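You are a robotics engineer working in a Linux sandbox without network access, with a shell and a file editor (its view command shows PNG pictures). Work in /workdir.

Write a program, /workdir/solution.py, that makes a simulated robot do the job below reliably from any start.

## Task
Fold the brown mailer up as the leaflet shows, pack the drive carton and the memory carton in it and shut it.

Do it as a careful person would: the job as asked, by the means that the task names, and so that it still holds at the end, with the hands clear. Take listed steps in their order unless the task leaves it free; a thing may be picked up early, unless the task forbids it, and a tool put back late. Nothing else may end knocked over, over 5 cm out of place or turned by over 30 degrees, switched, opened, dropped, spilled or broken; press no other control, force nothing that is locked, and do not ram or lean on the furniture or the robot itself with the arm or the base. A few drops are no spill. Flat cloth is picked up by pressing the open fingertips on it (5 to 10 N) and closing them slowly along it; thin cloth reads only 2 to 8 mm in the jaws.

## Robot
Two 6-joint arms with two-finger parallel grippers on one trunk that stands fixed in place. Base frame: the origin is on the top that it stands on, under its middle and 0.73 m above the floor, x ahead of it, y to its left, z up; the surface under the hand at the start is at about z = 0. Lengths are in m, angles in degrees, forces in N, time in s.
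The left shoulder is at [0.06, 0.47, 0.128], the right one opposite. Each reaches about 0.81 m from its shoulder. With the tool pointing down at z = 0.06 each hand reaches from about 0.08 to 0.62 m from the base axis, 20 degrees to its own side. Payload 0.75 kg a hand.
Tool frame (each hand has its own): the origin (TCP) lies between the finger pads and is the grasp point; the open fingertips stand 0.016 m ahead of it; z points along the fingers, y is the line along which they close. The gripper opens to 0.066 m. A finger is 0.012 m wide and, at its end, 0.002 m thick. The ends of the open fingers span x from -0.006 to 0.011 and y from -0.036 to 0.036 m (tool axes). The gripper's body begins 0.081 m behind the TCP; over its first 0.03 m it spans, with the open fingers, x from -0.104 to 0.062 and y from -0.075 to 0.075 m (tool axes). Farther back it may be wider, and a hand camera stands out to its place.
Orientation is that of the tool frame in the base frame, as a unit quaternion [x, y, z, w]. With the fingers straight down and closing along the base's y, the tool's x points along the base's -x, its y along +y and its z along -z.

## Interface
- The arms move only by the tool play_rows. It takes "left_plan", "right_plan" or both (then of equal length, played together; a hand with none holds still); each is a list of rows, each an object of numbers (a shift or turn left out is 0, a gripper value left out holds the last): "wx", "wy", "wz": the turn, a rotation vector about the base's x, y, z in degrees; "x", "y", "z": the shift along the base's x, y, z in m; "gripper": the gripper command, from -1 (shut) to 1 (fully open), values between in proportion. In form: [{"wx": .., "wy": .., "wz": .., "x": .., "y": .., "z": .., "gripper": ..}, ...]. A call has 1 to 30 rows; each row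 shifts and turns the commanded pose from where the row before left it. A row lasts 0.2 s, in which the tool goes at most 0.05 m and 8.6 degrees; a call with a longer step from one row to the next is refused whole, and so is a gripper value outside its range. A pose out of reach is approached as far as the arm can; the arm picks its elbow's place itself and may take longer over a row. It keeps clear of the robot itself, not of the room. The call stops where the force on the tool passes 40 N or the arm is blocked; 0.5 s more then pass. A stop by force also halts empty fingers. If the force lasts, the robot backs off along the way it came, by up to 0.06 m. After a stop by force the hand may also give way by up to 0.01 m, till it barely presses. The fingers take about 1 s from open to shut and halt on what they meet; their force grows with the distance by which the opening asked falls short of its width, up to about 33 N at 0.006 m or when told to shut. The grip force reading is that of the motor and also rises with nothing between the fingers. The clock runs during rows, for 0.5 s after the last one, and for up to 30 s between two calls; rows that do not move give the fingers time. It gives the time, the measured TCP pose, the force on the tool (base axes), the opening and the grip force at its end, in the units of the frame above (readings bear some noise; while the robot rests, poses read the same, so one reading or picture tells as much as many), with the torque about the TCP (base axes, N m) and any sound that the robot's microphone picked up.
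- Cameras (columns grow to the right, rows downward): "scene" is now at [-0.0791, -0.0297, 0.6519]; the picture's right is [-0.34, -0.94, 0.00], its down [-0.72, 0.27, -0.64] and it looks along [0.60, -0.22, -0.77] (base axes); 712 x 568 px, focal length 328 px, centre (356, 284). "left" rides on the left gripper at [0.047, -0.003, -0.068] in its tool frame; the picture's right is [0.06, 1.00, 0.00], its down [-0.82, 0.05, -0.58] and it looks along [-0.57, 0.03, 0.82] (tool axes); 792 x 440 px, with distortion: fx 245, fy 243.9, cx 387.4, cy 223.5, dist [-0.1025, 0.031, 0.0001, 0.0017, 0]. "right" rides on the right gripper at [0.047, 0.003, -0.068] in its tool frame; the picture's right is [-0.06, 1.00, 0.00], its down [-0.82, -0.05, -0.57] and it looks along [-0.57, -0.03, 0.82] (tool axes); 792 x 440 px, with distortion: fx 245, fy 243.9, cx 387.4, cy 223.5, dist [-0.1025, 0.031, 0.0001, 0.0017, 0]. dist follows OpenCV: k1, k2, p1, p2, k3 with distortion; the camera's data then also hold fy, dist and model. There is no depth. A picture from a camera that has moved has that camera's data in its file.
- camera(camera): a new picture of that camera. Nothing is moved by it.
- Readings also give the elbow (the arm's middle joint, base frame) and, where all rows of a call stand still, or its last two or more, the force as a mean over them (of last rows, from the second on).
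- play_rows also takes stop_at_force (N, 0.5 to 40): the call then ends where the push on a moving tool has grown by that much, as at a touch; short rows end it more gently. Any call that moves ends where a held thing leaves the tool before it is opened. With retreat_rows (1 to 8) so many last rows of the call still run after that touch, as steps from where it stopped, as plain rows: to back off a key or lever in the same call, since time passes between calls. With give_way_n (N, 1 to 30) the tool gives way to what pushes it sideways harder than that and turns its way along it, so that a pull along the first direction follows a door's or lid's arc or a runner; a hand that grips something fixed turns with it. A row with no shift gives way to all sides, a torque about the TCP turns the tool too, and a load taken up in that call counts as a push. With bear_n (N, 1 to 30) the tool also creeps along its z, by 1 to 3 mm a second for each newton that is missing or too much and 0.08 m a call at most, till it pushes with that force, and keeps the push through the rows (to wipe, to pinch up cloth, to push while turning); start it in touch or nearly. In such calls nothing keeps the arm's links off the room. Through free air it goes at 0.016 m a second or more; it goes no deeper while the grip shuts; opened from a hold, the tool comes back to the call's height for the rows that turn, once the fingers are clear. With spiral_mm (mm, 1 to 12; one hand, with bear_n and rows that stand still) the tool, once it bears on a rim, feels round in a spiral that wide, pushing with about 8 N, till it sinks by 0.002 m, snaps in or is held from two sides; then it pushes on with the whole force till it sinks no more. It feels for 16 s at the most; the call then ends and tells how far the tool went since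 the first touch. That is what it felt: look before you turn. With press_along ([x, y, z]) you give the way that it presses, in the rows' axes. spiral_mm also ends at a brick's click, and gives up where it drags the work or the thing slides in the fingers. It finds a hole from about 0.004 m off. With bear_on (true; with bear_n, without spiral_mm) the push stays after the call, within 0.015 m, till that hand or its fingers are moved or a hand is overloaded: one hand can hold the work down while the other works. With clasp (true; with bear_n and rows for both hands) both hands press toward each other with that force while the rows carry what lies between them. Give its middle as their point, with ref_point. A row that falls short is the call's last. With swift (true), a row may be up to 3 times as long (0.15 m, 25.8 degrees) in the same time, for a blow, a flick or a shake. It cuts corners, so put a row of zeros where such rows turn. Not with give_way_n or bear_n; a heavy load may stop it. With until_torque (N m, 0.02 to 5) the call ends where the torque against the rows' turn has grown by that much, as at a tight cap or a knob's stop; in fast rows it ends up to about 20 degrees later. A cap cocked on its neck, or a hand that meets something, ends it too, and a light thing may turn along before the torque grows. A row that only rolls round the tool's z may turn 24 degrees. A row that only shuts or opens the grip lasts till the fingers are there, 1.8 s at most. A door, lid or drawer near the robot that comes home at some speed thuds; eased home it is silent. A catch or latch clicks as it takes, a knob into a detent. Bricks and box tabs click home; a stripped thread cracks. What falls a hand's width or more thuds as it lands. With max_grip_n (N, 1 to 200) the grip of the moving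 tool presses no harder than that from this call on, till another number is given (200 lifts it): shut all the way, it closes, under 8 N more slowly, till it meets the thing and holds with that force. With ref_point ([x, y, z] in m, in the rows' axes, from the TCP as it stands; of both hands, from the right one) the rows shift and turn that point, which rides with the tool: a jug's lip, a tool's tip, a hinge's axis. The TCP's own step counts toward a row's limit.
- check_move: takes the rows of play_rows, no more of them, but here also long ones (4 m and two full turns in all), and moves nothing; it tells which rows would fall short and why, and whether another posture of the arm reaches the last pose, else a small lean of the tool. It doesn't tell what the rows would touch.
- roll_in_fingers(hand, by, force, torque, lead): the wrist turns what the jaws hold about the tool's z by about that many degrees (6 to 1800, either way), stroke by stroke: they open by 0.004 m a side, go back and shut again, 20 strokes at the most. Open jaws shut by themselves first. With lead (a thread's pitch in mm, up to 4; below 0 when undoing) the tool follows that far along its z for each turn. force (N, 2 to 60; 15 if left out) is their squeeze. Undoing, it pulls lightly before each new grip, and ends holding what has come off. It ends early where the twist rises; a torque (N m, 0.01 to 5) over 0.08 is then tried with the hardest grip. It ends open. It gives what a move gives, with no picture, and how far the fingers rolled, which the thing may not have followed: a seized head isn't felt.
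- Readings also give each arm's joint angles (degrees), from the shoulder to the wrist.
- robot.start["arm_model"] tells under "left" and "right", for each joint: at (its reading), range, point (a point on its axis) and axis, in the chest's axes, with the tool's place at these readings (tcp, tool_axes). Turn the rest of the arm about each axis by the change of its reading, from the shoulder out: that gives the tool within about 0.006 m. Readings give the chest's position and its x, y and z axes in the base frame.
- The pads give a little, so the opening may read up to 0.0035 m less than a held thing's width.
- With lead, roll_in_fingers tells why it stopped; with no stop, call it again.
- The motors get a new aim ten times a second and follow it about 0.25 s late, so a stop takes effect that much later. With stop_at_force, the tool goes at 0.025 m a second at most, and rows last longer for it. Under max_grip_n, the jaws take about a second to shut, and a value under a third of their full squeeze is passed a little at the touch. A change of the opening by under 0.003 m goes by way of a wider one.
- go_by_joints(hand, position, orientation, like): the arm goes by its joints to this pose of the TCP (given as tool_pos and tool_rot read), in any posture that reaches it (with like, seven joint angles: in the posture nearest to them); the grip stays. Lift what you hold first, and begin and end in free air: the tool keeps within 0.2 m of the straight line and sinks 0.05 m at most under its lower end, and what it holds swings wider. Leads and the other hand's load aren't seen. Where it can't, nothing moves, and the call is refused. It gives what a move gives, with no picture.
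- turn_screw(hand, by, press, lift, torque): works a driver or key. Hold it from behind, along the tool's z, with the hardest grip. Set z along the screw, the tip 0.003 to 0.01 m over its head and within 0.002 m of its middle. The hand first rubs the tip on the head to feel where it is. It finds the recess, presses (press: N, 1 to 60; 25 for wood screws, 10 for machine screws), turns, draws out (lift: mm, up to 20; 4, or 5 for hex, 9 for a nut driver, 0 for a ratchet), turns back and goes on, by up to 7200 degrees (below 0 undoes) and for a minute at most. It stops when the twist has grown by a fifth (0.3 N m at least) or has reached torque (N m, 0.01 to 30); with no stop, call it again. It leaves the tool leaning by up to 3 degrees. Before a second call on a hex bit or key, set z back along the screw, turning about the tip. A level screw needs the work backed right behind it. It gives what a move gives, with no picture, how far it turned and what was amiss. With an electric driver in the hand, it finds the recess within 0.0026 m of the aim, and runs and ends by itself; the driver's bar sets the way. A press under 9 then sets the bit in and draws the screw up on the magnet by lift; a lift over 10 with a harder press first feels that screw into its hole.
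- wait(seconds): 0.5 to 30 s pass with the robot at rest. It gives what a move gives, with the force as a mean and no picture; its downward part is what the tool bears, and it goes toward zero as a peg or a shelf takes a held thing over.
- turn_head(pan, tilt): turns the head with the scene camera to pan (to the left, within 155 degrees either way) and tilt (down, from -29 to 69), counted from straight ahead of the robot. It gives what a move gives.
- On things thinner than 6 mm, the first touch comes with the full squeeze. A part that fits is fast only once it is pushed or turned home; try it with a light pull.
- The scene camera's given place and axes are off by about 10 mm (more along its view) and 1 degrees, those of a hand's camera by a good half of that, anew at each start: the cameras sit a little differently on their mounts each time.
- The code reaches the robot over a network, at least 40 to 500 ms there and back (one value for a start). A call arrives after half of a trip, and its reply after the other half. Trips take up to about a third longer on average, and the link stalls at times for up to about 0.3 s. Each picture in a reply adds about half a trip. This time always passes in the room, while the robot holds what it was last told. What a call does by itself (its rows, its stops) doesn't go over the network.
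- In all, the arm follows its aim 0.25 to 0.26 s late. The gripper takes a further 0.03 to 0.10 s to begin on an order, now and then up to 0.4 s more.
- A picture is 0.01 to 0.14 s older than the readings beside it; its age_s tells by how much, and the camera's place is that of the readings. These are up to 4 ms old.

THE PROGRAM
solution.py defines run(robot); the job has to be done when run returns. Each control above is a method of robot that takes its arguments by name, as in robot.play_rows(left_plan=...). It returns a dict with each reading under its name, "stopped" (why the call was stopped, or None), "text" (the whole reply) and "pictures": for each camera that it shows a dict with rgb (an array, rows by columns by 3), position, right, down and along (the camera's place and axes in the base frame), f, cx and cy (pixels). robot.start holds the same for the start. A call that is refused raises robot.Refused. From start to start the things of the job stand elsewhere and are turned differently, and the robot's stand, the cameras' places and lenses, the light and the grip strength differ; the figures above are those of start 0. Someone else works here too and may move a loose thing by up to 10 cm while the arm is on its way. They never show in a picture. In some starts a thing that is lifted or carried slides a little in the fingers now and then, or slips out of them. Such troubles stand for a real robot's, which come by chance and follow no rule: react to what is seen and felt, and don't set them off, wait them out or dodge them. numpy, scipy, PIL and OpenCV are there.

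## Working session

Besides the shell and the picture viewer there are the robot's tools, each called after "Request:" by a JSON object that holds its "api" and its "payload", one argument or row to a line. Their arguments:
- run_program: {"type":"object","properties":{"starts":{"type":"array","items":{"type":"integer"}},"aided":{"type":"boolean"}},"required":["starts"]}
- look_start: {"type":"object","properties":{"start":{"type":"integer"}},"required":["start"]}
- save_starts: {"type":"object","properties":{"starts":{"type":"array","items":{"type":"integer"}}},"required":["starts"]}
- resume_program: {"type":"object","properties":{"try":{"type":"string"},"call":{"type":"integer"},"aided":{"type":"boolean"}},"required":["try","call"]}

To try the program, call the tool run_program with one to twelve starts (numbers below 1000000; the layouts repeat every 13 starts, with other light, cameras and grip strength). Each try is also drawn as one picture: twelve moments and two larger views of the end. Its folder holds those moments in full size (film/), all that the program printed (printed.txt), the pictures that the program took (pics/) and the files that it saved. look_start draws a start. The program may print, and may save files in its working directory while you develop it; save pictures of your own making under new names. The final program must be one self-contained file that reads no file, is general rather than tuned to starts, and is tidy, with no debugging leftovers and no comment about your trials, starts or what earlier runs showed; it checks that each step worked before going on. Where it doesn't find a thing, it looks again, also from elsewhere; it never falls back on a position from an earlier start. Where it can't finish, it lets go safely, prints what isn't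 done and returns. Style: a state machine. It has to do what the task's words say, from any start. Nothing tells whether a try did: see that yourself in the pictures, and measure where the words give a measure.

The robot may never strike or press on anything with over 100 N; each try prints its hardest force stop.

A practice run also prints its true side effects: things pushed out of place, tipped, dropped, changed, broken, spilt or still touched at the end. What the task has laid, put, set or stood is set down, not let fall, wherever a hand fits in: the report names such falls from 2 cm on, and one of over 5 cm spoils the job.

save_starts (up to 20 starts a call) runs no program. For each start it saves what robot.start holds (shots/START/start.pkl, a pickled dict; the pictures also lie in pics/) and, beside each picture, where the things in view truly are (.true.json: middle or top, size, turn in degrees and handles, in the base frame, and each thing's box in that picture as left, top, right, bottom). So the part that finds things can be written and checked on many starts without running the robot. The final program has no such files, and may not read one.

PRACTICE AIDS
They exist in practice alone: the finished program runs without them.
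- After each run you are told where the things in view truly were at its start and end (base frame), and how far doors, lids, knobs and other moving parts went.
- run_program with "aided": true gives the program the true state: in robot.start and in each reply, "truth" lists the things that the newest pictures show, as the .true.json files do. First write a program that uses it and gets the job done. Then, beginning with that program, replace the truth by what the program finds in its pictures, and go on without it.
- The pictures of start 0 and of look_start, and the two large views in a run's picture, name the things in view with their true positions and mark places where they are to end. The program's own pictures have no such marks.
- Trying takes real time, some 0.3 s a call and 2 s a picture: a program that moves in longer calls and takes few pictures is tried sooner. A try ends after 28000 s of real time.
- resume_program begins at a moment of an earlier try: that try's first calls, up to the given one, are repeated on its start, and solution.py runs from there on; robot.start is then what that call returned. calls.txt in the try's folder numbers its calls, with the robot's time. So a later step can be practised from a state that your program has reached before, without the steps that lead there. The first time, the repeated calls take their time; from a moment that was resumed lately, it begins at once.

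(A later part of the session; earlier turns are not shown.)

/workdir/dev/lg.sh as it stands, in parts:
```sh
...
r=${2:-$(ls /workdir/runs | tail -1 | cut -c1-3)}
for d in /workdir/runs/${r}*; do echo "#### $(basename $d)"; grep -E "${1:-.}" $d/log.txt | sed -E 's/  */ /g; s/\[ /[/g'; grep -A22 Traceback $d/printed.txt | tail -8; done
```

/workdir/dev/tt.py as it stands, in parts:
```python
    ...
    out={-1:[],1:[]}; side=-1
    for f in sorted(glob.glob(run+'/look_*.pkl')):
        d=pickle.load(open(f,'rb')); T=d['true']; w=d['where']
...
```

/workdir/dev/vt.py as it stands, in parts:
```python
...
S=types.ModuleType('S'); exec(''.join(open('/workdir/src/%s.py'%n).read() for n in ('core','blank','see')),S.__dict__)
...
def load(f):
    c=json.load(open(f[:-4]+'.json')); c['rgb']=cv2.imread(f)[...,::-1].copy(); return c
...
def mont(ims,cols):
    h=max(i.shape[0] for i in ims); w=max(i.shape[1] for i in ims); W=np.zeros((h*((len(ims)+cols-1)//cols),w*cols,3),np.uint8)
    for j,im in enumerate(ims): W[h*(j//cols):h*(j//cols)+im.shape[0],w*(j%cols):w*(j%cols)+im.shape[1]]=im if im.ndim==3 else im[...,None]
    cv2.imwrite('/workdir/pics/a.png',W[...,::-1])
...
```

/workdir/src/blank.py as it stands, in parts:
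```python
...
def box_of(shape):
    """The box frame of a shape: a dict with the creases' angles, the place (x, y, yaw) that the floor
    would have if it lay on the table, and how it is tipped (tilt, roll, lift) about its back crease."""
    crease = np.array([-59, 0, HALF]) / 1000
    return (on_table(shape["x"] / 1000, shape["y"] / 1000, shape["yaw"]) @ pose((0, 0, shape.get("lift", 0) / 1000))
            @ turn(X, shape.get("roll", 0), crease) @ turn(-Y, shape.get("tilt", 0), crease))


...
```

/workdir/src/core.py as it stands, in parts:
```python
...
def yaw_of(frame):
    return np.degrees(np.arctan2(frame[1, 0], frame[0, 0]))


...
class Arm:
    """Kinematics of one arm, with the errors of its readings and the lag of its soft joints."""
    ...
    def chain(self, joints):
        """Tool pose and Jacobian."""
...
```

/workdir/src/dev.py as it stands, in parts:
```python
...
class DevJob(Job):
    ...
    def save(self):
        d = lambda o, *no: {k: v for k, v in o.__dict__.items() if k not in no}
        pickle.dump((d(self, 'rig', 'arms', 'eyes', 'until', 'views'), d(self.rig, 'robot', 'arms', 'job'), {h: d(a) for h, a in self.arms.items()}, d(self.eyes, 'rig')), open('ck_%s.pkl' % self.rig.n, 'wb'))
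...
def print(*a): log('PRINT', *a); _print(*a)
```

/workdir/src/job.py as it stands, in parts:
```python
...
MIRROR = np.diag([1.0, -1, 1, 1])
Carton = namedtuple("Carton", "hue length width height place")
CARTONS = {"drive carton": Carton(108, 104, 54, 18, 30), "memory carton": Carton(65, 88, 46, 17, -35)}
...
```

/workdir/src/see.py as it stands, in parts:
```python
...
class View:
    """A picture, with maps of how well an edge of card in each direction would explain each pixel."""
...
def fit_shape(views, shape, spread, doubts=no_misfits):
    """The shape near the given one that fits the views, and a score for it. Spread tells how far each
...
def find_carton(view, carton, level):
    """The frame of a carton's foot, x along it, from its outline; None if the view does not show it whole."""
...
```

```bash
cd /workdir; for s in 18 24 13 14 22 17 20; do echo "#### $s"; awk '/== fold_wings/{p=1} p' runs/088_start$s/log.txt | awk '/== recover/{exit} {print}' | sed -E 's/  */ /g; s/\[ /[/g' | grep -E "look|fold_flap\+(1[3-9]|2)|shut_lid|!!" | cut -c1-190; done
```

```text
#### 18
319 look fold_wings+2 fit 1.31 (266 13 y-0.4 t0 l0 r0) err [1 0 0] [0 0 0]
323 look fold_wings+4 fit 1.29 (266 13 y-0.4 t0 l0 r0) err [1 0 0] [0 0 0]
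328 look fold_wings+13 fit 1.23 (230 1 y-0.6 t0 l0 r0) err [4 -1 -3] [0 2 -1] l.w=89/88 r.w=89/88
334 look fold_flap+7 fit 1.18 (229 4 y-18.9 t0 l0 r0) err [1 2 0] [0 0 0] Lid=56/57
348 mv fold_flap+14 R[-41 1 96] e[-2 1 0] F[0 -8 -3] o0.1
349 mv fold_flap+15 R[-35 1 89] e[-5 1 6] F[-7 7 12] o0.1
350 mv fold_flap+16 L[54 76 105] e[-4 4 -3] F[-12 1 1] o2.5/32
351 mv fold_flap+18 L[41 82 93] e[-4 10 -6] F[-13 4 0] o4.4/32 R[-32 0 89] e[-1 0 5] F[-5 1 8] o0.1
352 look fold_flap+19 fit 1.19 (227 10 y-16.7 t0 l0 r0) err [-3 0 -1] [-1 1 -5] Lid=62/56 Flap=98/100
352 == shut_lid clock 680
353 mv shut_lid+3 L[48 83 72] e[-3 11 1] F[-14 8 2] o4.9/32 R[-26 1 85] e[1 1 9] F[-2 2 12] o0.1
354 mv shut_lid+5 L[54 82 71] e[-4 10 -2] F[12 3 0] o9.8/1 R[-28 1 81] e[-3 1 8] F[-6 -1 17] o0.1
355 mv shut_lid+6 L[42 114 92] e[-8 6 -5] F[13 -7 -7] o9.8/0
356 mv shut_lid+7 R[-25 2 77] e[0 2 12] F[-3 2 15] o0.1
357 look shut_lid+8 fit 1.17 (224 13 y-13.0 t0 l0 r0) err [-9 -2 0] [0 0 -6] B=85/87 Lid=84/74 Flap=89/100
358 mv shut_lid+9 L[41 60 118] e[1 0 3] F[-12 8 1] o0.0
359 mv shut_lid+10 L[44 57 67] e[2 -3 11] F[6 -1 16] o0.0
360 mv shut_lid+11 L[42 58 97] e[0 -2 -3] F[-1 0 -9] o0.0 R[-23 0 107] e[2 0 -3] F[0 1 -11] o0.1
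361 mv shut_lid+12 L[1 272 195] e[3 -7 5] F[1 -2 -10] o0.0 R[126 -275 195] e[0 2 5] F[1 2 -9] o0.1
362 look shut_lid+13 fit 1.36 (232 12 y-8.1 t0 l0 r0) err [-2 -2 0] [0 0 -1]
#### 24
272 look fold_wings+2 fit 1.26 (264 -11 y0.5 t0 l0 r0) err [1 -1 0] [0 0 0]
275 look fold_wings+4 fit 1.26 (264 -12 y0.6 t0 l0 r0) err [1 -1 0] [0 0 0]
281 look fold_wings+13 fit 1.13 (231 -0 y0.1 t0 l0 r0) err [2 0 0] [0 0 -1] l.w=90/88 r.w=90/88
287 look fold_flap+7 fit 1.23 (230 7 y-19.0 t0 l0 r0) err [1 1 0] [0 0 0] Lid=55/58
299 mv fold_flap+14 R[-38 1 96] e[0 1 1] F[4 -17 -1] o0.0
300 mv fold_flap+15 R[-33 1 86] e[-2 1 3] F[-4 4 10] o0.0
301 mv fold_flap+16 L[59 75 106] e[1 3 -3] F[-11 4 -4] o2.6/20
302 mv fold_flap+18 L[49 76 102] e[4 4 3] F[-11 4 -2] o6.0/20 R[-34 0 87] e[-4 0 3] F[-3 -1 7] o0.0
303 look fold_flap+19 fit 1.22 (233 7 y-17.4 t0 l0 r0) err [0 0 0] [0 0 0] Lid=50/56 Flap=101/100
303 == shut_lid clock 589
304 mv shut_lid+3 L[53 76 74] e[2 4 3] F[-9 4 0] o6.0/20 R[-33 1 81] e[-7 1 6] F[-6 2 13] o0.0
305 mv shut_lid+5 L[59 77 73] e[1 5 1] F[14 -1 -5] o10.1/0 R[-34 2 81] e[-8 2 8] F[-6 0 17] o0.0
306 mv shut_lid+6 L[47 109 97] e[-2 1 0] F[13 -5 -6] o10.4/0
307 mv shut_lid+7 R[-30 4 81] e[-5 4 16] F[-5 2 21] o0.0
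308 look shut_lid+8 fit 1.10 (238 12 y-14.0 t0 l0 r0) err [-1 1 0] [0 0 -2] Lid=64/78 Flap=97/100
311 mv shut_lid+9 L[42 59 117] e[2 -1 2] F[0 1 -10] o0.0
312 mv shut_lid+10 L[42 59 68] e[0 -1 12] F[4 -2 14] o0.0
313 mv shut_lid+11 L[42 61 101] e[0 1 1] F[-2 0 -9] o0.0 R[-24 1 104] e[1 1 -6] F[0 -1 -10] o0.0
314 mv shut_lid+12 L[-20 272 194] e[0 -4 4] F[0 0 -9] o0.0 R[119 -278 194] e[1 -1 4] F[1 1 -10] o0.0
315 look shut_lid+13 fit 1.36 (239 10 y-12.3 t0 l0 r0) err [0 0 0] [0 0 0]
#### 13
285 look fold_wings+2 fit 1.29 (258 -3 y-0.9 t0 l0 r0) err [2 0 0] [0 0 1]
288 look fold_wings+4 fit 1.27 (257 -4 y-1.0 t0 l0 r0) err [2 0 0] [0 0 1]
293 look fold_wings+13 fit 1.23 (235 -1 y1.6 t0 l0 r0) err [5 0 -3] [0 2 1] l.w=92/88 r.w=92/88
300 look fold_flap+7 fit 1.08 (236 16 y-19.1 t0 l0 r0) err [13 2 -6] [0 5 0] B=90/89 Lid=49/53 l.w=88/88
313 mv fold_flap+14 R[-40 2 97] e[1 2 1] F[3 -5 -6] o0.0
314 mv fold_flap+15 R[-33 1 89] e[-3 1 5] F[-4 5 11] o0.0
315 mv fold_flap+16 L[59 74 107] e[1 2 -1] F[-10 2 0] o1.9/33
316 mv fold_flap+18 L[46 79 95] e[1 7 -4] F[-12 6 -3] o4.0/34 R[-34 0 86] e[-3 0 2] F[-3 -1 7] o0.0
317 look fold_flap+19 fit 1.06 (232 16 y-19.1 t0 l0 r0) err [-2 0 -1] [-1 1 -4] Lid=58/52 Flap=99/100
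317 == shut_lid clock 637
318 mv shut_lid+3 L[51 79 71] e[0 7 0] F[-12 8 2] o4.4/33 R[-28 1 81] e[-1 1 6] F[-2 0 12] o0.0
319 mv shut_lid+5 L[56 78 72] e[-1 6 -1] F[14 2 -1] o10.6/0 R[-31 1 79] e[-6 1 6] F[-4 -3 12] o0.0
320 mv shut_lid+6 L[44 109 93] e[-5 0 -4] F[14 -6 -7] o10.7/0
321 mv shut_lid+7 R[-28 4 77] e[-3 4 12] F[-4 1 15] o0.0
322 look shut_lid+8 fit 1.12 (231 17 y-18.2 t0 l0 r0) err [-9 1 0] [0 0 -6] B=86/89 Lid=79/75 Flap=92/100
323 mv shut_lid+9 L[38 59 116] e[-2 -1 1] F[-14 7 1] o0.1
324 mv shut_lid+10 L[45 52 83] e[3 -8 27] F[1 0 25] o0.1
325 mv shut_lid+11 L[43 57 98] e[1 -3 -2] F[-1 -1 -9] o0.1 R[-25 0 108] e[0 0 -2] F[0 0 -9] o0.0
326 mv shut_lid+12 L[-31 269 196] e[1 -3 6] F[1 -1 -9] o0.1 R[134 -270 188] e[-12 0 -2] F[0 2 -9] o0.0
327 look shut_lid+13 fit 1.20 (236 16 y-15.1 t0 l0 r0) err [-3 1 0] [0 0 -3]
#### 14
297 look fold_wings+2 fit 1.26 (257 -7 y-0.1 t0 l0 r0) err [1 0 0] [0 0 0]
301 look fold_wings+4 fit 1.24 (257 -8 y0.0 t0 l0 r0) err [1 -1 0] [0 0 0]
306 look fold_wings+13 fit 1.21 (235 -1 y-0.2 t0 l0 r0) err [4 -2 -2] [0 1 0] l.w=91/88 r.w=91/88
312 look fold_flap+7 fit 1.23 (230 12 y-20.2 t0 l0 r0) err [1 1 0] [0 0 0] Lid=54/56 l.w=88/88 r.w=88/88
326 mv fold_flap+14 R[-40 2 98] e[-1 2 3] F[1 -3 -9] o0.2
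327 mv fold_flap+15 R[-34 -1 87] e[-4 -1 4] F[-7 10 12] o0.2
328 mv fold_flap+16 L[59 73 105] e[1 1 -3] F[-8 2 0] o2.5/23
329 mv fold_flap+18 L[46 77 96] e[0 5 -3] F[-12 6 0] o5.5/23 R[-35 -1 86] e[-5 -1 2] F[-5 3 8] o0.2
330 look fold_flap+19 fit 1.22 (230 12 y-17.3 t0 l0 r0) err [1 0 0] [0 0 0] Lid=57/55 Flap=99/100
330 == shut_lid clock 690
331 mv shut_lid+3 L[49 77 70] e[-2 5 -1] F[-13 7 1] o5.6/23 R[-32 -1 82] e[-5 -1 6] F[-4 0 10] o0.2
332 mv shut_lid+5 L[55 75 72] e[-2 3 0] F[14 0 -1] o10.0/0 R[-34 0 80] e[-8 0 8] F[-6 1 13] o0.2
333 mv shut_lid+6 L[42 108 91] e[-7 -1 -6] F[15 -6 -7] o10.1/0
334 mv shut_lid+7 R[-29 2 78] e[-4 2 13] F[-4 5 16] o0.2
335 look shut_lid+8 fit 1.18 (230 13 y-13.1 t0 l0 r0) err [-7 0 0] [0 0 -1] B=85/89 Lid=80/69 Flap=90/100
337 mv shut_lid+9 L[39 60 115] e[-1 0 0] F[-13 8 -2] o0.0
338 mv shut_lid+10 L[44 54 83] e[2 -6 27] F[1 0 27] o0.0
339 mv shut_lid+11 L[41 60 96] e[-1 0 -4] F[-1 0 -10] o0.0 R[-26 -1 108] e[-1 -1 -2] F[-1 -1 -9] o0.2
340 mv shut_lid+12 L[-9 278 196] e[-1 1 6] F[1 -1 -9] o0.0 R[120 -277 196] e[-1 1 6] F[-1 0 -9] o0.2
341 look shut_lid+13 fit 1.29 (231 12 y-12.4 t0 l0 r0) err [-5 0 0] [0 0 0]
PRINT shut_lid: the lid does not stay shut
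#### 22
255 look fold_wings+2 fit 1.32 (257 -8 y0.2 t0 l0 r0) err [1 0 0] [0 0 0]
260 look fold_wings+4 fit 1.29 (257 -9 y0.3 t0 l0 r0) err [1 0 0] [0 0 0]
267 look fold_wings+13 fit 1.29 (232 -0 y0.6 t0 l0 r0) err [3 0 0] [0 0 0] l.w=90/88 r.w=90/88
273 look fold_flap+7 fit 1.26 (229 7 y-19.6 t0 l0 r0) err [1 1 0] [0 0 0] Lid=55/56
285 mv fold_flap+14 R[-38 0 95] e[0 0 0] F[1 -1 -7] o0.0
286 mv fold_flap+15 R[-34 1 88] e[-3 1 4] F[-4 1 10] o0.0
287 mv fold_flap+16 L[57 75 100] e[-1 3 -9] F[-9 3 0] o3.1/20
288 mv fold_flap+18 L[44 79 89] e[-1 7 -10] F[-10 6 0] o5.6/21 R[-36 1 86] e[-5 1 2] F[-4 -2 8] o0.0
289 look fold_flap+19 fit 1.23 (224 7 y-15.3 t0 l0 r0) err [2 -3 -2] [-1 1 -2] Lid=64/55 Flap=90/100
289 == shut_lid clock 641
290 mv shut_lid+3 L[50 77 67] e[-1 5 -4] F[-11 7 3] o7.6/21 R[-30 1 80] e[-4 1 5] F[-3 0 10] o0.0
291 mv shut_lid+5 L[55 77 70] e[-2 5 -3] F[15 -2 -1] o9.1/0 R[-31 1 79] e[-5 1 7] F[-3 -4 7] o0.0
292 mv shut_lid+6 L[43 110 88] e[-7 1 -9] F[11 -6 -7] o9.5/0
293 mv shut_lid+7 R[-28 2 74] e[-3 2 8] F[-2 -1 12] o0.0
294 look shut_lid+8 fit 1.17 (215 6 y-9.0 t0 l0 r0) err [-4 -3 0] [0 0 -4] Lid=83/76 Flap=47/55
298 mv shut_lid+9 L[36 62 111] e[-4 2 -4] F[12 -9 -3] o0.0
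299 mv shut_lid+10 L[44 58 74] e[2 -2 18] F[2 -1 16] o0.0
300 mv shut_lid+11 L[45 60 103] e[3 0 3] F[-1 -2 -9] o0.0 R[-26 1 111] e[-1 1 1] F[0 2 -9] o0.0
301 mv shut_lid+12 L[26 280 193] e[0 -6 3] F[2 -2 -9] o0.0 R[114 -275 193] e[-1 1 3] F[1 2 -8] o0.0
302 look shut_lid+13 fit 0.90 (218 6 y-6.7 t0 l0 r0) err [-1 -3 0] [0 0 -1]
#### 17
255 look fold_wings+2 fit 1.26 (259 -3 y-0.4 t0 l0 r0) err [2 0 0] [0 0 1]
257 look fold_wings+4 fit 1.21 (259 -3 y-0.4 t0 l0 r0) err [2 0 0] [0 0 0]
262 look fold_wings+13 fit 1.28 (232 0 y-0.0 t0 l0 r0) err [2 0 0] [0 0 0] l.w=90/88 r.w=90/88
268 look fold_flap+7 fit 1.22 (227 6 y-18.9 t0 l0 r0) err [2 1 0] [0 0 1] Lid=54/57
278 mv fold_flap+14 R[-38 0 94] e[1 0 -1] F[4 -8 0] o0.2
279 mv fold_flap+15 R[-35 -1 84] e[-5 -1 1] F[-4 -1 10] o0.2
280 mv fold_flap+16 L[59 75 103] e[1 3 -5] F[-12 4 0] o2.6/33
281 mv fold_flap+18 L[48 81 90] e[2 9 -9] F[-13 7 -1] o4.4/33 R[-36 -1 84] e[-5 -1 0] F[-3 -1 8] o0.2
282 look fold_flap+19 fit 1.29 (227 11 y-15.4 t0 l0 r0) err [3 0 -3] [-2 2 -1] Lid=62/56 Flap=93/100
282 == shut_lid clock 665
283 mv shut_lid+3 L[57 76 84] e[6 4 13] F[-16 14 13] o8.7/34 R[-32 2 83] e[-5 2 8] F[-4 4 14] o0.2
284 mv shut_lid+5 L[61 78 71] e[4 6 -1] F[16 -3 -4] o9.8/0 R[-33 0 79] e[-7 0 6] F[-5 -4 14] o0.2
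285 mv shut_lid+6 L[46 110 93] e[-3 2 -4] F[12 -7 -5] o9.8/0
286 mv shut_lid+7 R[-31 1 73] e[-6 1 8] F[-4 0 13] o0.2
287 look shut_lid+8 fit 1.29 (226 11 y-9.9 t0 l0 r0) err [1 -3 0] [0 0 -1] Lid=82/67 Flap=?/100
288 mv shut_lid+9 L[42 60 116] e[2 0 1] F[-12 9 1] o0.0
289 mv shut_lid+10 L[43 56 71] e[1 -4 15] F[7 -3 18] o0.0
290 mv shut_lid+11 L[40 59 98] e[-2 -1 -2] F[-3 0 -10] o0.0 R[-28 1 103] e[-3 1 -7] F[0 2 -9] o0.2
291 mv shut_lid+12 L[10 275 196] e[-1 -5 6] F[-1 -1 -10] o0.0 R[111 -284 196] e[2 -2 6] F[1 3 -8] o0.2
292 look shut_lid+13 fit 1.29 (227 14 y-9.2 t0 l0 r0) err [2 0 0] [0 0 0]
PRINT shut_lid: the lid does not stay shut
#### 20
284 look fold_wings+2 fit 1.29 (259 -7 y-1.1 t0 l0 r0) err [1 -1 0] [0 0 0]
288 look fold_wings+4 fit 1.25 (259 -7 y-1.0 t0 l0 r0) err [1 -1 0] [0 0 0]
294 look fold_wings+13 fit 1.27 (232 -3 y-0.2 t0 l0 r0) err [3 0 0] [0 0 0] l.w=90/88 r.w=92/88
300 look fold_flap+7 fit 1.27 (230 11 y-19.9 t0 l0 r0) err [2 2 0] [0 0 0] Lid=53/56 r.w=88/88
314 mv fold_flap+14 R[-40 5 99] e[-1 5 4] F[0 -1 -4] o0.0
315 mv fold_flap+15 R[-33 0 89] e[-2 0 6] F[-5 8 13] o0.0
316 mv fold_flap+16 L[57 76 102] e[-1 4 -7] F[-11 6 1] o3.0/31
317 mv fold_flap+18 L[46 80 90] e[0 8 -10] F[-10 5 0] o4.7/30 R[-33 -2 87] e[-3 -2 3] F[-5 2 11] o0.0
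318 look fold_flap+19 fit 1.13 (223 14 y-17.8 t0 l0 r0) err [-1 0 -3] [-2 2 -5] Lid=64/56 Flap=90/100
319 mv fold_flap+18 L[43 81 89] e[-3 9 -10] F[16 -4 -2] o6.3/30 R[-32 -3 88] e[-2 -3 4] F[-3 7 5] o0.0
320 look fold_flap+19 fit 1.14 (216 17 y-15.8 t0 l0 r0) err [-2 0 -3] [-2 2 -6] F=87/84 Lid=63/56 Flap=94/100
320 == shut_lid clock 639
321 mv shut_lid+3 L[52 78 73] e[1 6 3] F[-13 10 2] o9.4/31 R[-26 -2 82] e[1 -2 7] F[-2 -1 14] o0.0
322 mv shut_lid+5 L[58 79 69] e[1 7 -4] F[15 1 -4] o9.2/0 R[-27 -2 77] e[-1 -2 5] F[-2 -1 12] o0.0
323 mv shut_lid+6 L[43 110 92] e[-6 1 -5] F[12 -7 -5] o9.3/0
324 mv shut_lid+7 R[-27 -2 74] e[-2 -2 8] F[-3 7 12] o0.0
325 look shut_lid+8 fit 1.07 (208 16 y-11.6 t0 l0 r0) err [-6 0 0] [0 0 -6] F=83/84 Lid=82/74 Flap=54/55
328 mv shut_lid+9 L[40 60 115] e[0 0 0] F[13 -7 -2] o0.4
329 mv shut_lid+10 L[44 56 72] e[2 -4 16] F[-1 0 17] o0.4
330 mv shut_lid+11 L[44 60 101] e[2 0 1] F[-1 0 -9] o0.4 R[-24 -3 106] e[1 -3 -4] F[-1 4 -8] o0.0
331 mv shut_lid+12 L[19 271 191] e[-3 -8 1] F[1 -1 -9] o0.4 R[138 -279 195] e[2 1 5] F[1 3 -8] o0.0
332 look shut_lid+13 fit 1.33 (216 16 y-6.1 t0 l0 r0) err [1 1 0] [0 0 0]
PRINT shut_lid: the lid does not stay shut
```

```bash
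cd /workdir; ls runs/088_start18/film runs/088_start18 | head -60; python3 - <<'E'
from PIL import Image
import glob
ims=[]
for s in (18,13,14,22,17,20):
    f=sorted(glob.glob(f'runs/088_start{s}/film/*'))
    print(f[-3:])
E
cat dev/lk.py; ls start0/pics; ls pics
```

```text
runs/088_start18:
calls.txt
ck_0.pkl
ck_107.pkl
ck_112.pkl
ck_134.pkl
ck_143.pkl
ck_159.pkl
ck_161.pkl
ck_165.pkl
ck_188.pkl
ck_193.pkl
ck_198.pkl
ck_22.pkl
ck_229.pkl
ck_234.pkl
ck_252.pkl
ck_270.pkl
ck_286.pkl
ck_302.pkl
ck_31.pkl
ck_316.pkl
ck_318.pkl
ck_328.pkl
ck_352.pkl
ck_42.pkl
ck_56.pkl
ck_67.pkl
ck_83.pkl
ck_97.pkl
film
film.png
log.txt
look_023.pkl
look_028.pkl
look_031.pkl
look_036.pkl
look_042.pkl
look_044.pkl
look_056.pkl
look_061.pkl
look_067.pkl
look_069.pkl
look_083.pkl
look_096.pkl
look_101.pkl
look_104.pkl
look_107.pkl
look_112.pkl
look_119.pkl
look_121.pkl
look_124.pkl
look_130.pkl
look_141.pkl
look_143.pkl
look_158.pkl
look_161.pkl
look_165.pkl
look_172.pkl
look_174.pkl
['runs/088_start18/film/09_618s.png', 'runs/088_start18/film/10_680s.png', 'runs/088_start18/film/11_706s.png']
['runs/088_start13/film/09_589s.png', 'runs/088_start13/film/10_637s.png', 'runs/088_start13/film/11_663s.png']
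['runs/088_start14/film/09_791s.png', 'runs/088_start14/film/10_812s.png', 'runs/088_start14/film/11_835s.png']
['runs/088_start22/film/09_592s.png', 'runs/088_start22/film/10_641s.png', 'runs/088_start22/film/11_672s.png']
['runs/088_start17/film/09_758s.png', 'runs/088_start17/film/10_799s.png', 'runs/088_start17/film/11_849s.png']
['runs/088_start20/film/09_725s.png', 'runs/088_start20/film/10_772s.png', 'runs/088_start20/film/11_798s.png']
"""replays a look offline: lk.py run_dir call"""
import sys; sys.path.insert(0,'/workdir/dev')
from vt import *
def get(run,n):
    d=pickle.load(open(sorted(glob.glob('/workdir/runs/%s*/look_%03d.pkl'%(run,n)))[0],'rb')); R=sorted(glob.glob('/workdir/runs/%s*'%run))[0]
    cams=[int(l.split()[0]) for l in open(R+'/calls.txt') if 'camera' in l]; fs=sorted(f for f in glob.glob(R+'/pics/*.png') if '/000_' not in f)
    if 'cameras' in d: fs=fs[len(fs)-len(cams):] if len(fs)>len(cams) else fs
    k=len(d.get('cameras',[])) or 1+len(d['hands']); ck=sorted(glob.glob(R+'/ck_*.pkl'),key=lambda f:int(f.split('_')[-1][:-4])); n0=int(ck[0].split('_')[-1][:-4]); cams=[c for c in cams if c>n0]
    i=cams.index(n); fs=fs[len(fs)-len(cams):]; views=[S.View(load(f)) for f in fs[i-k+1:i+1]]
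    for j,v in enumerate(views):
        if 'cameras' in d: v.camera=d['cameras'][j]
        elif j==0: v.camera=v.given@d['errors']['scene']
        else:
            h=d['hands'][j-1]; a=S.Arm.__new__(S.Arm); a.__dict__.update(pickle.load(open(ck[-1],'rb'))[2][h]); v.camera=a.chain(d['joints'][h]+a.offset)[0]@d['mounts'][h]@d['errors'][h]
    return d,views
if __name__=='__main__':
    d,views=get(sys.argv[1],int(sys.argv[2])); T={**d['shape'],**{k:v for k,v in d['true'].items() if k in S.CREASES}}
    print(d['where'],'fit',S.agreement(views,d['shape']),'true',S.agreement(views,T))
    for name,angles in (d['scan'] or {}).items():
        for v in views: print(name,[(a,int(S.evidence([v],{**d["shape"],name:a},2))) for a in angles])
    mont([draw(v,s,1.2) for s in (d['shape'],T) for v in views],len(views))
000_left.json
000_left.png
000_right.json
000_right.png
000_scene.json
000_scene.png
a.png
ov0.png
ov1.png
```

```bash
cd /workdir; python3 - <<'E'
from PIL import Image
import glob
ims=[Image.open(sorted(glob.glob(f'runs/088_start{s}/film/*'))[-1]) for s in (18,13,14,22,17,20)]
print(ims[0].size)
w,h=ims[0].size
M=Image.new('RGB',(w*3,h*2))
for i,im in enumerate(ims): M.paste(im,(w*(i%3),h*(i//3)))
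M=M.resize((1800,int(1800*h*2/(w*3)))); M.save('pics/a.png')
E
cat dev/vt.py
```

```text
(640, 400)
"""vision test helpers"""
import sys,pickle,glob,json,time,types,numpy as np,cv2
np.set_printoptions(precision=1,suppress=True,linewidth=200)
S=types.ModuleType('S'); exec(''.join(open('/workdir/src/%s.py'%n).read() for n in ('core','blank','see')),S.__dict__)
LAY=[(.326,.081,8.4),(.221,.018,-32.1),(.324,.054,-15.9),(.349,.031,18.6),(.24,.087,3.2),(.293,.042,18.6),(.252,.035,38.6),(.337,.013,11.5),(.331,.002,-7.7),(.237,.065,24.6),(.331,.054,-2.5),(.255,.075,-20.2),(.215,.014,13.2)]
def load(f):
    c=json.load(open(f[:-4]+'.json')); c['rgb']=cv2.imread(f)[...,::-1].copy(); return c
def draw(view,shape,scale=2,box=None,camera=None):
    im=cv2.resize(view.rgb,None,fx=scale,fy=scale,interpolation=cv2.INTER_CUBIC); sk=S.Sketch(view,[(shape,view.camera if camera is None else camera)],1); w=sk.worth(np.zeros(0),0)
    for p,x in zip(view.project(sk.points),w): cv2.circle(im,tuple(np.int32((p+.5)*scale*16-8).tolist()),20,(0,255,0) if x>.1 else (255,0,0) if x<-.1 else (0,0,255),-1,cv2.LINE_AA,4)
    return im if box is None else im[int(box[1]*scale):int(box[3]*scale),int(box[0]*scale):int(box[2]*scale)]
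def mont(ims,cols):
    h=max(i.shape[0] for i in ims); w=max(i.shape[1] for i in ims); W=np.zeros((h*((len(ims)+cols-1)//cols),w*cols,3),np.uint8)
    for j,im in enumerate(ims): W[h*(j//cols):h*(j//cols)+im.shape[0],w*(j%cols):w*(j%cols)+im.shape[1]]=im if im.ndim==3 else im[...,None]
    cv2.imwrite('/workdir/pics/a.png',W[...,::-1])
def nudged(cam,v): return S.pose(cam[:3,3]+v[:3],S.spin(v[3:])@cam[:3,:3])
NAMES={'front wall':'front','back wall':'back','lid':'lid','tuck flap':'flap'}
for w,sd in (('left',-1),('right',1)):
    for a,b in (('inner wall','inner'),('wall top','top'),('outer wall','outer'),('front ear','front ear'),('back ear','back ear'),('lid wing','wing')): NAMES[w+' '+a]=(b,sd)
def shape_of(truth,last={}):
    d={t['name']:t for t in truth}; s=dict(last)
    for n,t in d.items():
        if n[13:] in NAMES: s[NAMES[n[13:]]]=t['now']
    if 'brown mailer' in d:
        m=d['brown mailer']; yaw=m['yaw']-90; ax=[t['axis'] for n,t in d.items() if n[13:] in ('front wall','back wall','lid','tuck flap')]
        s['roll']=0
        if ax:
            a=np.array(ax[0])*np.sign(ax[0][1]); yaw=np.degrees(np.arctan2(-a[0],a[1])); s['roll']=np.degrees(np.arcsin(a[2]))
        s.update(x=0,y=0,lift=0,yaw=yaw,tilt=m['tilt']); o=(np.array(m['centre'])-S.apply(S.box_of(s),(0,0,.0015)))*1e3; s.update(x=o[0],y=o[1],lift=o[2])
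    return s
def scene8():
    v=S.View(load('/workdir/runs/005_start8/pics/003_scene.png')); sig=np.r_[[.01]*3,[.02]*3]; sh=dict(x=331,y=2,yaw=-7.7)
    model=lambda x:[(sh,nudged(v.given,x*sig))]
    x=S.refine([v],model,S.search([v],model,np.zeros(6),(8,5,3,2))); return model(x)[0][1]
```

View /workdir/pics/a.png

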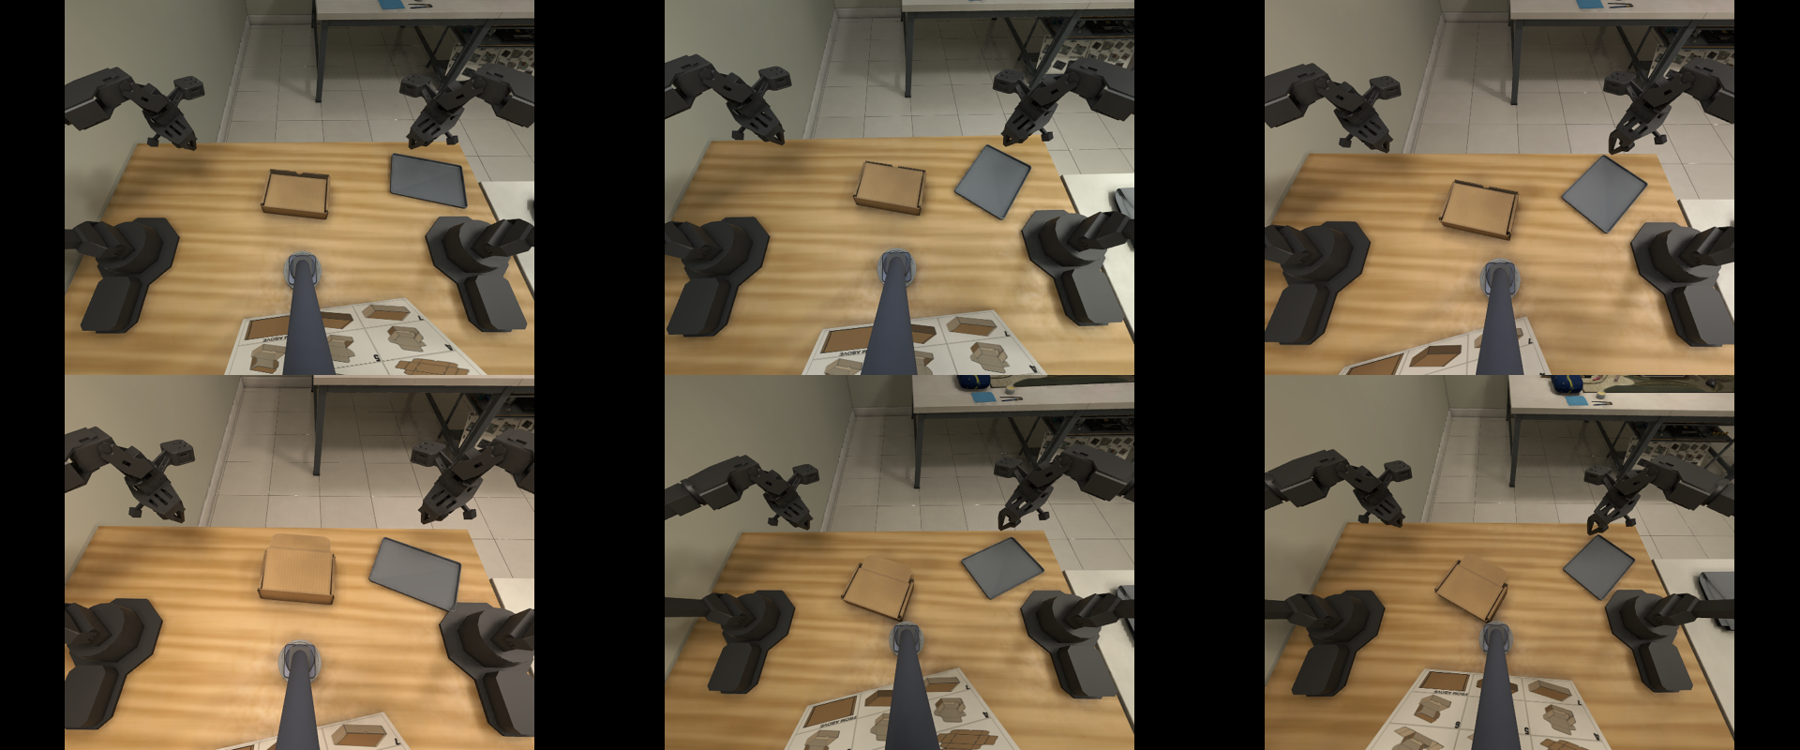

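```bash
cd /workdir; ls runs/088_start13/pics | tail -42 | tr '\n' ' '; echo; for s in 13 14 18 24 20; do echo "### $s"; grep -E "stow|PRINT" runs/088_start$s/log.txt | sed -E 's/  */ /g; s/\[ /[/g' | cut -c1-150 | head -24; done; tail -20 runs/088_start13/printed.txt
```

```text
260_right.json 260_right.png 266_scene.json 266_scene.png 268_scene.json 268_scene.png 269_scene.json 269_scene.png 271_right.json 271_right.png 276_right.json 276_right.png 280_scene.json 280_scene.png 281_scene.json 281_scene.png 284_right.json 284_right.png 286_right.json 286_right.png 299_scene.json 299_scene.png 304_scene.json 304_scene.png 305_right.json 305_right.png 308_scene.json 308_scene.png 309_scene.json 309_scene.png 312_scene.json 312_scene.png 317_scene.json 317_scene.png 324_scene.json 324_scene.png 342_scene.json 342_scene.png 347_scene.json 347_scene.png 352_scene.json 352_scene.png 
### 13
224 == stow clock 479
225 mv stow+5 R[40 -150 123] e[0 0 -2] F[-8 -13 -5] o51.9
229 mv stow+7 R[15 29 80] e[0 -1 -2] F[10 29 2] o51.9
230 look stow+7 fit 1.26 (257 -3 y-0.9 t0 l0 r0) err [2 0 0] [0 0 1]
231 mv stow+9 R[15 29 49] e[0 -1 9] F[2 5 5] o51.9
232 mv stow+10 R[13 29 11] e[0 -1 -1] F[2 5 5] o51.9
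233 mv stow+11 R[12 28 10] e[-1 -2 -2] F[-1 -2 4] o60.2
234 mv stow+13 R[30 33 113] e[0 3 3] F[-12 -27 -7] o60.2
235 look stow+14 fit 1.29 (258 -3 y-0.9 t0 l0 r0) err [2 0 0] [0 0 1]
237 mv stow+16 R[40 -172 149] e[0 -2 -1] F[9 13 3] o60.2
PRINT stow: the drive carton does not lie in the box
269 == stow clock 547
270 mv stow+5 R[47 -153 129] e[7 -3 4] F[-8 -13 -4] o43.9
274 mv stow+7 R[14 -36 82] e[-1 -1 0] F[4 8 3] o43.9
275 look stow+7 fit 1.28 (257 -3 y-1.0 t0 l0 r0) err [2 0 0] [0 0 1]
276 mv stow+9 R[16 -35 35] e[1 0 -5] F[1 3 6] o43.9
277 mv stow+10 R[14 -34 12] e[1 1 0] F[2 2 5] o43.9
278 mv stow+11 R[13 -34 11] e[0 1 -1] F[0 -1 4] o52.0
279 mv stow+13 R[31 -37 108] e[1 -2 -2] F[0 -1 -9] o52.0
280 look stow+14 fit 1.28 (258 -3 y-0.9 t0 l0 r0) err [2 0 0] [0 0 1]
282 mv stow+16 R[36 -172 145] e[-4 -2 -5] F[8 13 3] o52.0
PRINT The mailer is folded, packed and shut.
### 14
PRINT grip_front: the front wall is not gripped
PRINT grip_front: the front wall is not gripped
258 == stow clock 559
259 mv stow+5 R[41 -150 124] e[1 0 -1] F[-9 -13 -6] o52.4
263 mv stow+7 R[15 29 80] e[0 -1 -2] F[12 27 2] o52.4
264 look stow+7 fit 1.22 (257 -7 y0.0 t0 l0 r0) err [1 0 0] [0 0 0]
265 mv stow+9 R[16 30 47] e[1 0 7] F[2 5 4] o52.4
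266 mv stow+10 R[13 29 12] e[0 -1 0] F[4 6 6] o52.4
267 mv stow+11 R[13 28 9] e[0 -2 -3] F[6 12 1] o60.2
268 mv stow+13 R[31 33 115] e[1 3 5] F[-14 -28 -9] o60.2
269 look stow+14 fit 1.23 (256 -7 y0.1 t0 l0 r0) err [0 0 0] [0 0 0]
271 mv stow+16 R[36 -174 146] e[-4 -4 -4] F[9 14 4] o60.2
282 == stow clock 597
283 mv stow+5 R[42 -153 123] e[2 -3 -2] F[-9 -12 -6] o44.4
286 mv stow+7 R[15 -35 81] e[0 0 -1] F[3 8 5] o44.4
287 look stow+7 fit 1.24 (257 -7 y-0.0 t0 l0 r0) err [1 0 0] [0 0 0]
288 mv stow+9 R[16 -37 38] e[1 -2 -2] F[2 5 6] o44.4
289 mv stow+10 R[14 -36 12] e[1 -1 0] F[4 4 6] o44.4
290 mv stow+11 R[14 -36 11] e[1 -1 -1] F[-3 -5 -1] o52.2
291 mv stow+13 R[30 -33 106] e[0 2 -4] F[-2 -2 -9] o52.2
292 look stow+14 fit 1.23 (257 -8 y-0.1 t0 l0 r0) err [1 0 0] [0 0 0]
294 mv stow+16 R[39 -172 154] e[-1 -2 4] F[8 14 5] o52.2
PRINT shut_lid: the lid does not stay shut
PRINT take_wall: a hand does not get where it should: stopped in row 8 (right hand): the force on the tool passed its limit at 40 N
### 18
PRINT press_tabs: the tabs of the right wall do not click
270 == stow clock 541
271 mv stow+5 R[41 -145 123] e[1 5 -2] F[-9 -14 -6] o52.3
275 mv stow+7 R[16 30 83] e[1 0 1] F[5 10 5] o52.3
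276 look stow+7 fit 1.28 (266 12 y-0.4 t0 l0 r0) err [0 0 0] [0 0 0]
277 mv stow+9 R[12 29 44] e[-3 -1 4] F[2 8 5] o52.3
281 mv stow+10 R[15 31 14] e[2 1 2] F[2 0 9] o52.0
282 mv stow+11 R[8 29 6] e[-5 -1 -6] F[2 2 6] o60.0
283 mv stow+13 R[32 33 113] e[2 3 3] F[-13 -27 -7] o60.0
284 look stow+14 fit 1.28 (265 13 y-0.3 t0 l0 r0) err [1 0 0] [0 0 0]
286 mv stow+16 R[32 -177 143] e[-8 -7 -7] F[9 14 4] o60.0
302 == stow clock 587
303 mv stow+5 R[39 -148 124] e[-1 2 -1] F[-9 -13 -5] o44.3
305 mv stow+7 R[15 -34 81] e[0 1 -1] F[-3 -5 -7] o44.3
306 look stow+7 fit 1.30 (266 13 y-0.3 t0 l0 r0) err [1 0 0] [0 0 0]
307 mv stow+9 R[16 -39 41] e[1 -4 1] F[1 3 6] o44.3
311 mv stow+10 R[13 -34 13] e[0 1 1] F[10 20 5] o44.0
312 mv stow+11 R[11 -36 11] e[-2 -1 -1] F[5 12 -1] o52.1
313 mv stow+13 R[32 -33 101] e[2 2 -9] F[0 0 -9] o52.1
314 look stow+14 fit 1.28 (265 13 y-0.4 t0 l0 r0) err [1 0 0] [0 0 0]
316 mv stow+16 R[39 -172 153] e[-1 -2 3] F[9 14 2] o52.1
PRINT The mailer is folded, packed and shut.
### 24
231 == stow clock 468
232 mv stow+5 R[38 -149 124] e[-2 1 -1] F[-9 -13 -6] o52.3
235 mv stow+7 R[15 29 81] e[0 -1 -1] F[14 30 1] o52.3
236 look stow+7 fit 1.25 (264 -11 y0.5 t0 l0 r0) err [1 -1 0] [0 0 0]
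237 mv stow+9 R[16 30 50] e[1 0 10] F[4 5 6] o52.3
238 mv stow+10 R[12 30 13] e[-1 0 1] F[3 5 6] o52.3
239 mv stow+11 R[12 30 12] e[-1 0 0] F[-2 -5 0] o59.5
240 mv stow+13 R[30 32 110] e[0 2 0] F[-14 -28 -9] o59.5
241 look stow+14 fit 1.25 (263 -11 y0.5 t0 l0 r0) err [-1 -1 0] [0 0 0]
243 mv stow+16 R[38 -172 151] e[-2 -2 1] F[11 15 4] o59.5
259 == stow clock 506
260 mv stow+5 R[41 -150 123] e[1 0 -2] F[-11 -13 -5] o44.4
261 mv stow+7 R[14 -35 82] e[-1 0 0] F[7 14 3] o44.4
262 look stow+7 fit 1.24 (264 -11 y0.5 t0 l0 r0) err [1 -1 0] [0 0 0]
263 mv stow+9 R[15 -37 38] e[0 -2 -2] F[2 4 7] o44.4
264 mv stow+10 R[12 -36 12] e[-1 -1 0] F[3 4 6] o44.4
265 mv stow+11 R[12 -36 12] e[-1 -1 0] F[-5 -10 -1] o52.3
266 mv stow+13 R[32 -31 104] e[2 4 -6] F[-2 -2 -10] o52.3
267 look stow+14 fit 1.25 (264 -11 y0.5 t0 l0 r0) err [1 -1 0] [0 0 0]
269 mv stow+16 R[39 -171 153] e[-1 -1 3] F[11 14 4] o52.3
PRINT The mailer is folded, packed and shut.
### 20
220 == stow clock 472
221 mv stow+5 R[41 -148 124] e[1 2 -1] F[-7 -11 -4] o52.0
225 mv stow+7 R[18 32 86] e[3 2 4] F[-1 0 -4] o52.0
226 look stow+7 fit 1.26 (259 -7 y-1.1 t0 l0 r0) err [1 -1 0] [0 0 0]
227 mv stow+9 R[14 28 43] e[-1 -2 3] F[1 3 4] o52.0
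228 mv stow+10 R[12 30 11] e[-1 0 -1] F[2 3 5] o52.0
229 mv stow+11 R[12 30 11] e[-1 0 -1] F[-3 -4 -1] o60.1
230 mv stow+13 R[30 32 108] e[0 2 -2] F[-9 -19 -8] o60.1
231 look stow+14 fit 1.28 (258 -7 y-1.1 t0 l0 r0) err [1 0 0] [0 0 0]
233 mv stow+16 R[39 -171 152] e[-1 -1 2] F[8 13 3] o60.1
PRINT stow: the drive carton does not lie in the box
266 == stow clock 540
267 mv stow+5 R[41 -150 125] e[1 0 0] F[-8 -11 -5] o43.9
270 mv stow+7 R[15 -36 81] e[0 -1 -1] F[6 11 2] o43.9
271 look stow+7 fit 1.28 (259 -7 y-1.1 t0 l0 r0) err [1 -1 0] [0 0 0]
272 mv stow+9 R[14 -36 38] e[-1 -1 -2] F[2 2 5] o43.9
276 mv stow+10 R[13 -33 14] e[0 2 2] F[1 1 -6] o43.9
277 mv stow+11 R[13 -33 15] e[0 2 3] F[0 2 1] o51.8
278 mv stow+13 R[33 -33 108] e[3 2 -2] F[0 1 -7] o51.8
279 look stow+14 fit 1.28 (259 -7 y-1.1 t0 l0 r0) err [1 -1 0] [0 0 0]
281 mv stow+16 R[38 -172 152] e[-2 -2 2] F[8 12 3] o51.8
PRINT shut_lid: the lid does not stay shut
PRINT take_wall: a hand does not get where it should: stopped in row 8 (right hand): the force on the tool passed its limit at 40 N
PRINT take_wall: a hand does not get where it should: stopped in row 8 (right hand): the force on the tool passed its limit at 42 N
stow: the drive carton does not lie in the box
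The mailer is folded, packed and shut.
```

```bash
cd /workdir; python3 - <<'E'
import sys; sys.path.insert(0,'dev')
from vt import *
ims=[]
for s in (13,14,18,24):
    fs=sorted(glob.glob(f'runs/088_start{s}/pics/*_right.png'))
    ims.append(cv2.imread(fs[-1])[...,::-1])
mont(ims,2)
E
```

```text
(no output)
```

View /workdir/pics/a.png

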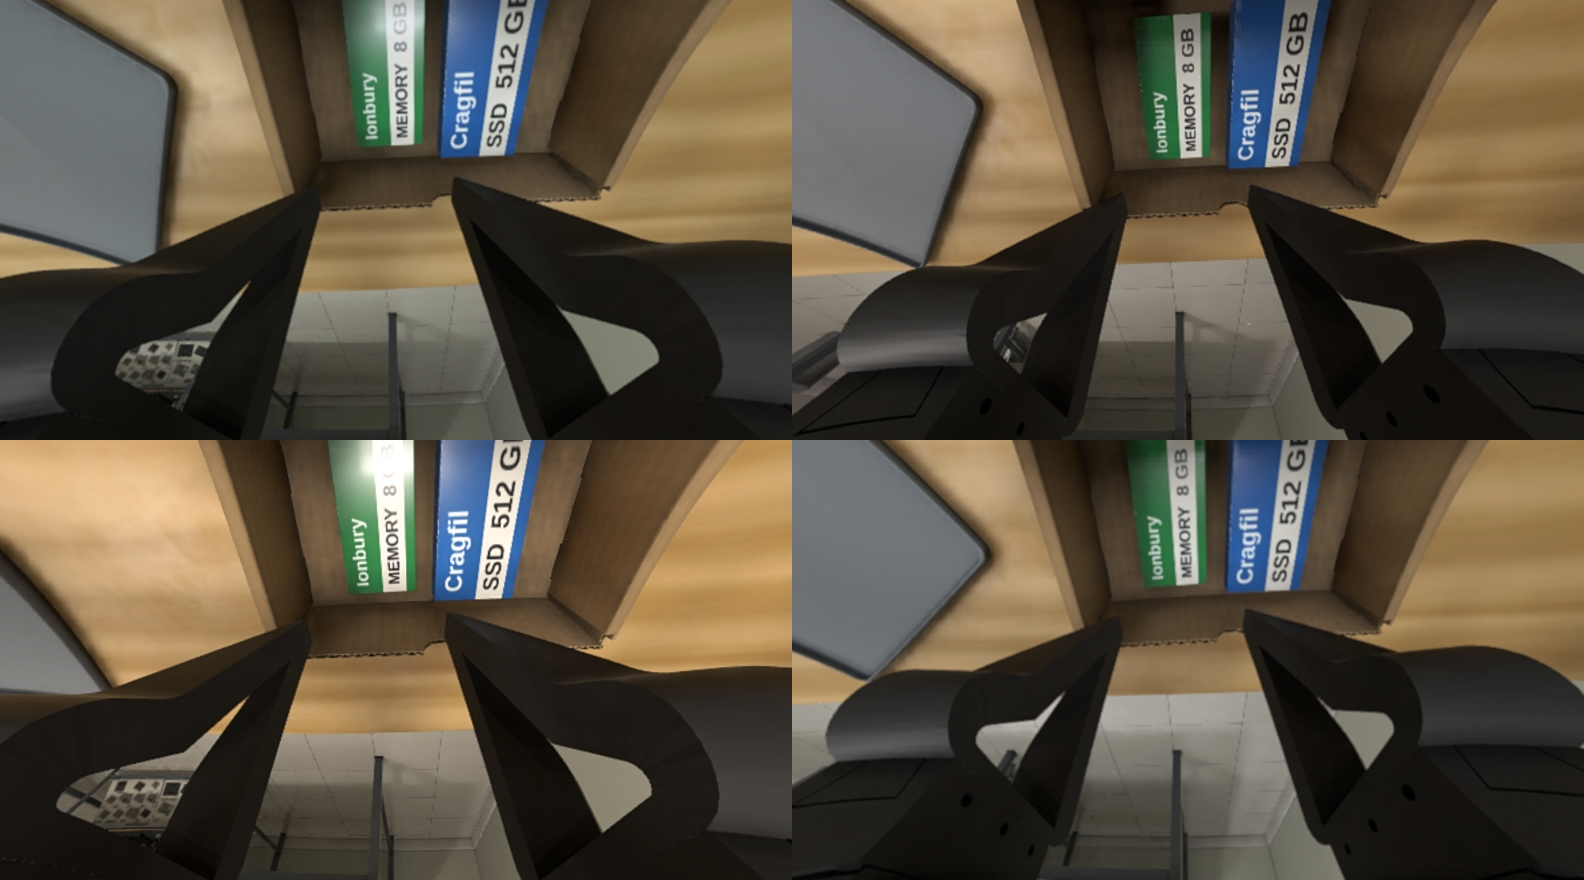

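```bash
cd /workdir; cat > dev/ci.py <<'E'
"""where the cartons lie in the box (from the hand's picture after stow)"""
import sys; sys.path.insert(0,'/workdir/dev')
from vt import *
from collections import namedtuple
C=namedtuple('C','hue length width height place'); CS={'drive':C(108,104,54,18,30),'mem':C(65,88,46,17,-35)}
for R in sorted(glob.glob('/workdir/runs/%s*'%sys.argv[1])):
    cams=[(int(l.split()[0]),l) for l in open(R+'/calls.txt') if 'camera' in l]; fs=sorted(f for f in glob.glob(R+'/pics/*.png') if '/000_' not in f); fs=fs[len(fs)-len(cams):]
    ck=sorted(glob.glob(R+'/ck_*.pkl'),key=lambda f:int(f.split('_')[-1][:-4])); a=S.Arm.__new__(S.Arm); a.__dict__.update(pickle.load(open(ck[-1],'rb'))[2]['right'])
    for f in sorted(glob.glob(R+'/look_*.pkl')):
        d=pickle.load(open(f,'rb'))
        if d['where']!='stow+14': continue
        n=int(f[-7:-4]); i=[c for c,_ in cams].index(n+1); v=S.View(load(fs[i])); v.camera=a.chain(d['joints']['right']+a.offset)[0]@d['mounts']['right']@d['errors']['right']
        sh=S.fit_shape([v],d['shape'],{'x':6,'y':6,'yaw':2,'lift':3,'front':2})[0]; out=[]
        for k,c in CS.items():
            p=S.find_carton(v,c,.004)
            if p is None: continue
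            for box in (S.box_of(d['shape']),S.box_of(sh)):
                q=np.linalg.inv(box)@p; out+= ['%s(%.1f %.1f y%.1f)'%(k,*q[:2,3]*1e3,(S.yaw_of(q)+90)%180-90)]
        print(R[-7:],n,*out,'F %.0f lift %.1f'%(sh['front'],sh['lift']))
E
python3 dev/ci.py 088
```

```text
start13 235 F 84 lift 2.1
start13 280 drive(-2.6 26.9 y0.7) drive(-1.0 27.2 y0.5) mem(-6.1 -30.4 y-8.1) mem(-4.7 -30.1 y-8.2) F 83 lift 0.5
start14 269 drive(0.4 28.5 y-1.6) drive(0.1 28.8 y-1.2) F 83 lift 1.0
start14 292 drive(-1.2 26.4 y0.1) drive(0.0 27.8 y0.1) mem(-0.9 -35.7 y-0.2) mem(0.3 -34.3 y-0.3) F 83 lift 0.5
start17 222 drive(0.7 28.5 y1.7) drive(-1.9 29.1 y2.2) F 84 lift 0.9
start17 250 drive(-1.5 28.4 y-0.0) drive(-1.2 30.2 y0.2) mem(2.6 -34.6 y-2.7) mem(3.1 -32.9 y-2.5) F 86 lift 0.3
start18 284 drive(1.1 31.5 y-3.1) drive(-1.6 29.0 y-3.0) F 84 lift 3.3
start18 314 drive(-1.2 27.9 y0.4) drive(-2.1 27.3 y0.3) mem(-0.6 -32.9 y-1.9) mem(-1.6 -33.6 y-2.0) F 83 lift 1.7
start20 231 F 84 lift 1.2
start20 279 drive(-3.1 29.3 y0.8) drive(-2.7 28.1 y1.6) mem(0.8 -32.0 y-1.7) mem(2.2 -33.1 y-0.8) F 84 lift 0.6
start22 221 drive(0.8 30.8 y-0.6) drive(-1.1 30.5 y-0.3) F 86 lift 2.1
start22 250 drive(-2.2 30.7 y-1.8) drive(-0.5 31.4 y-1.8) mem(4.1 -35.9 y-0.2) mem(5.9 -35.1 y-0.2) F 83 lift 1.6
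start24 241 drive(-3.3 30.1 y-0.5) drive(-4.2 29.1 y-0.5) F 87 lift 0.3
start24 267 drive(-5.0 28.7 y-0.5) drive(-3.9 29.0 y-0.6) mem(-5.2 -35.2 y-1.0) mem(-4.2 -34.9 y-1.1) F 84 lift 0.7
```

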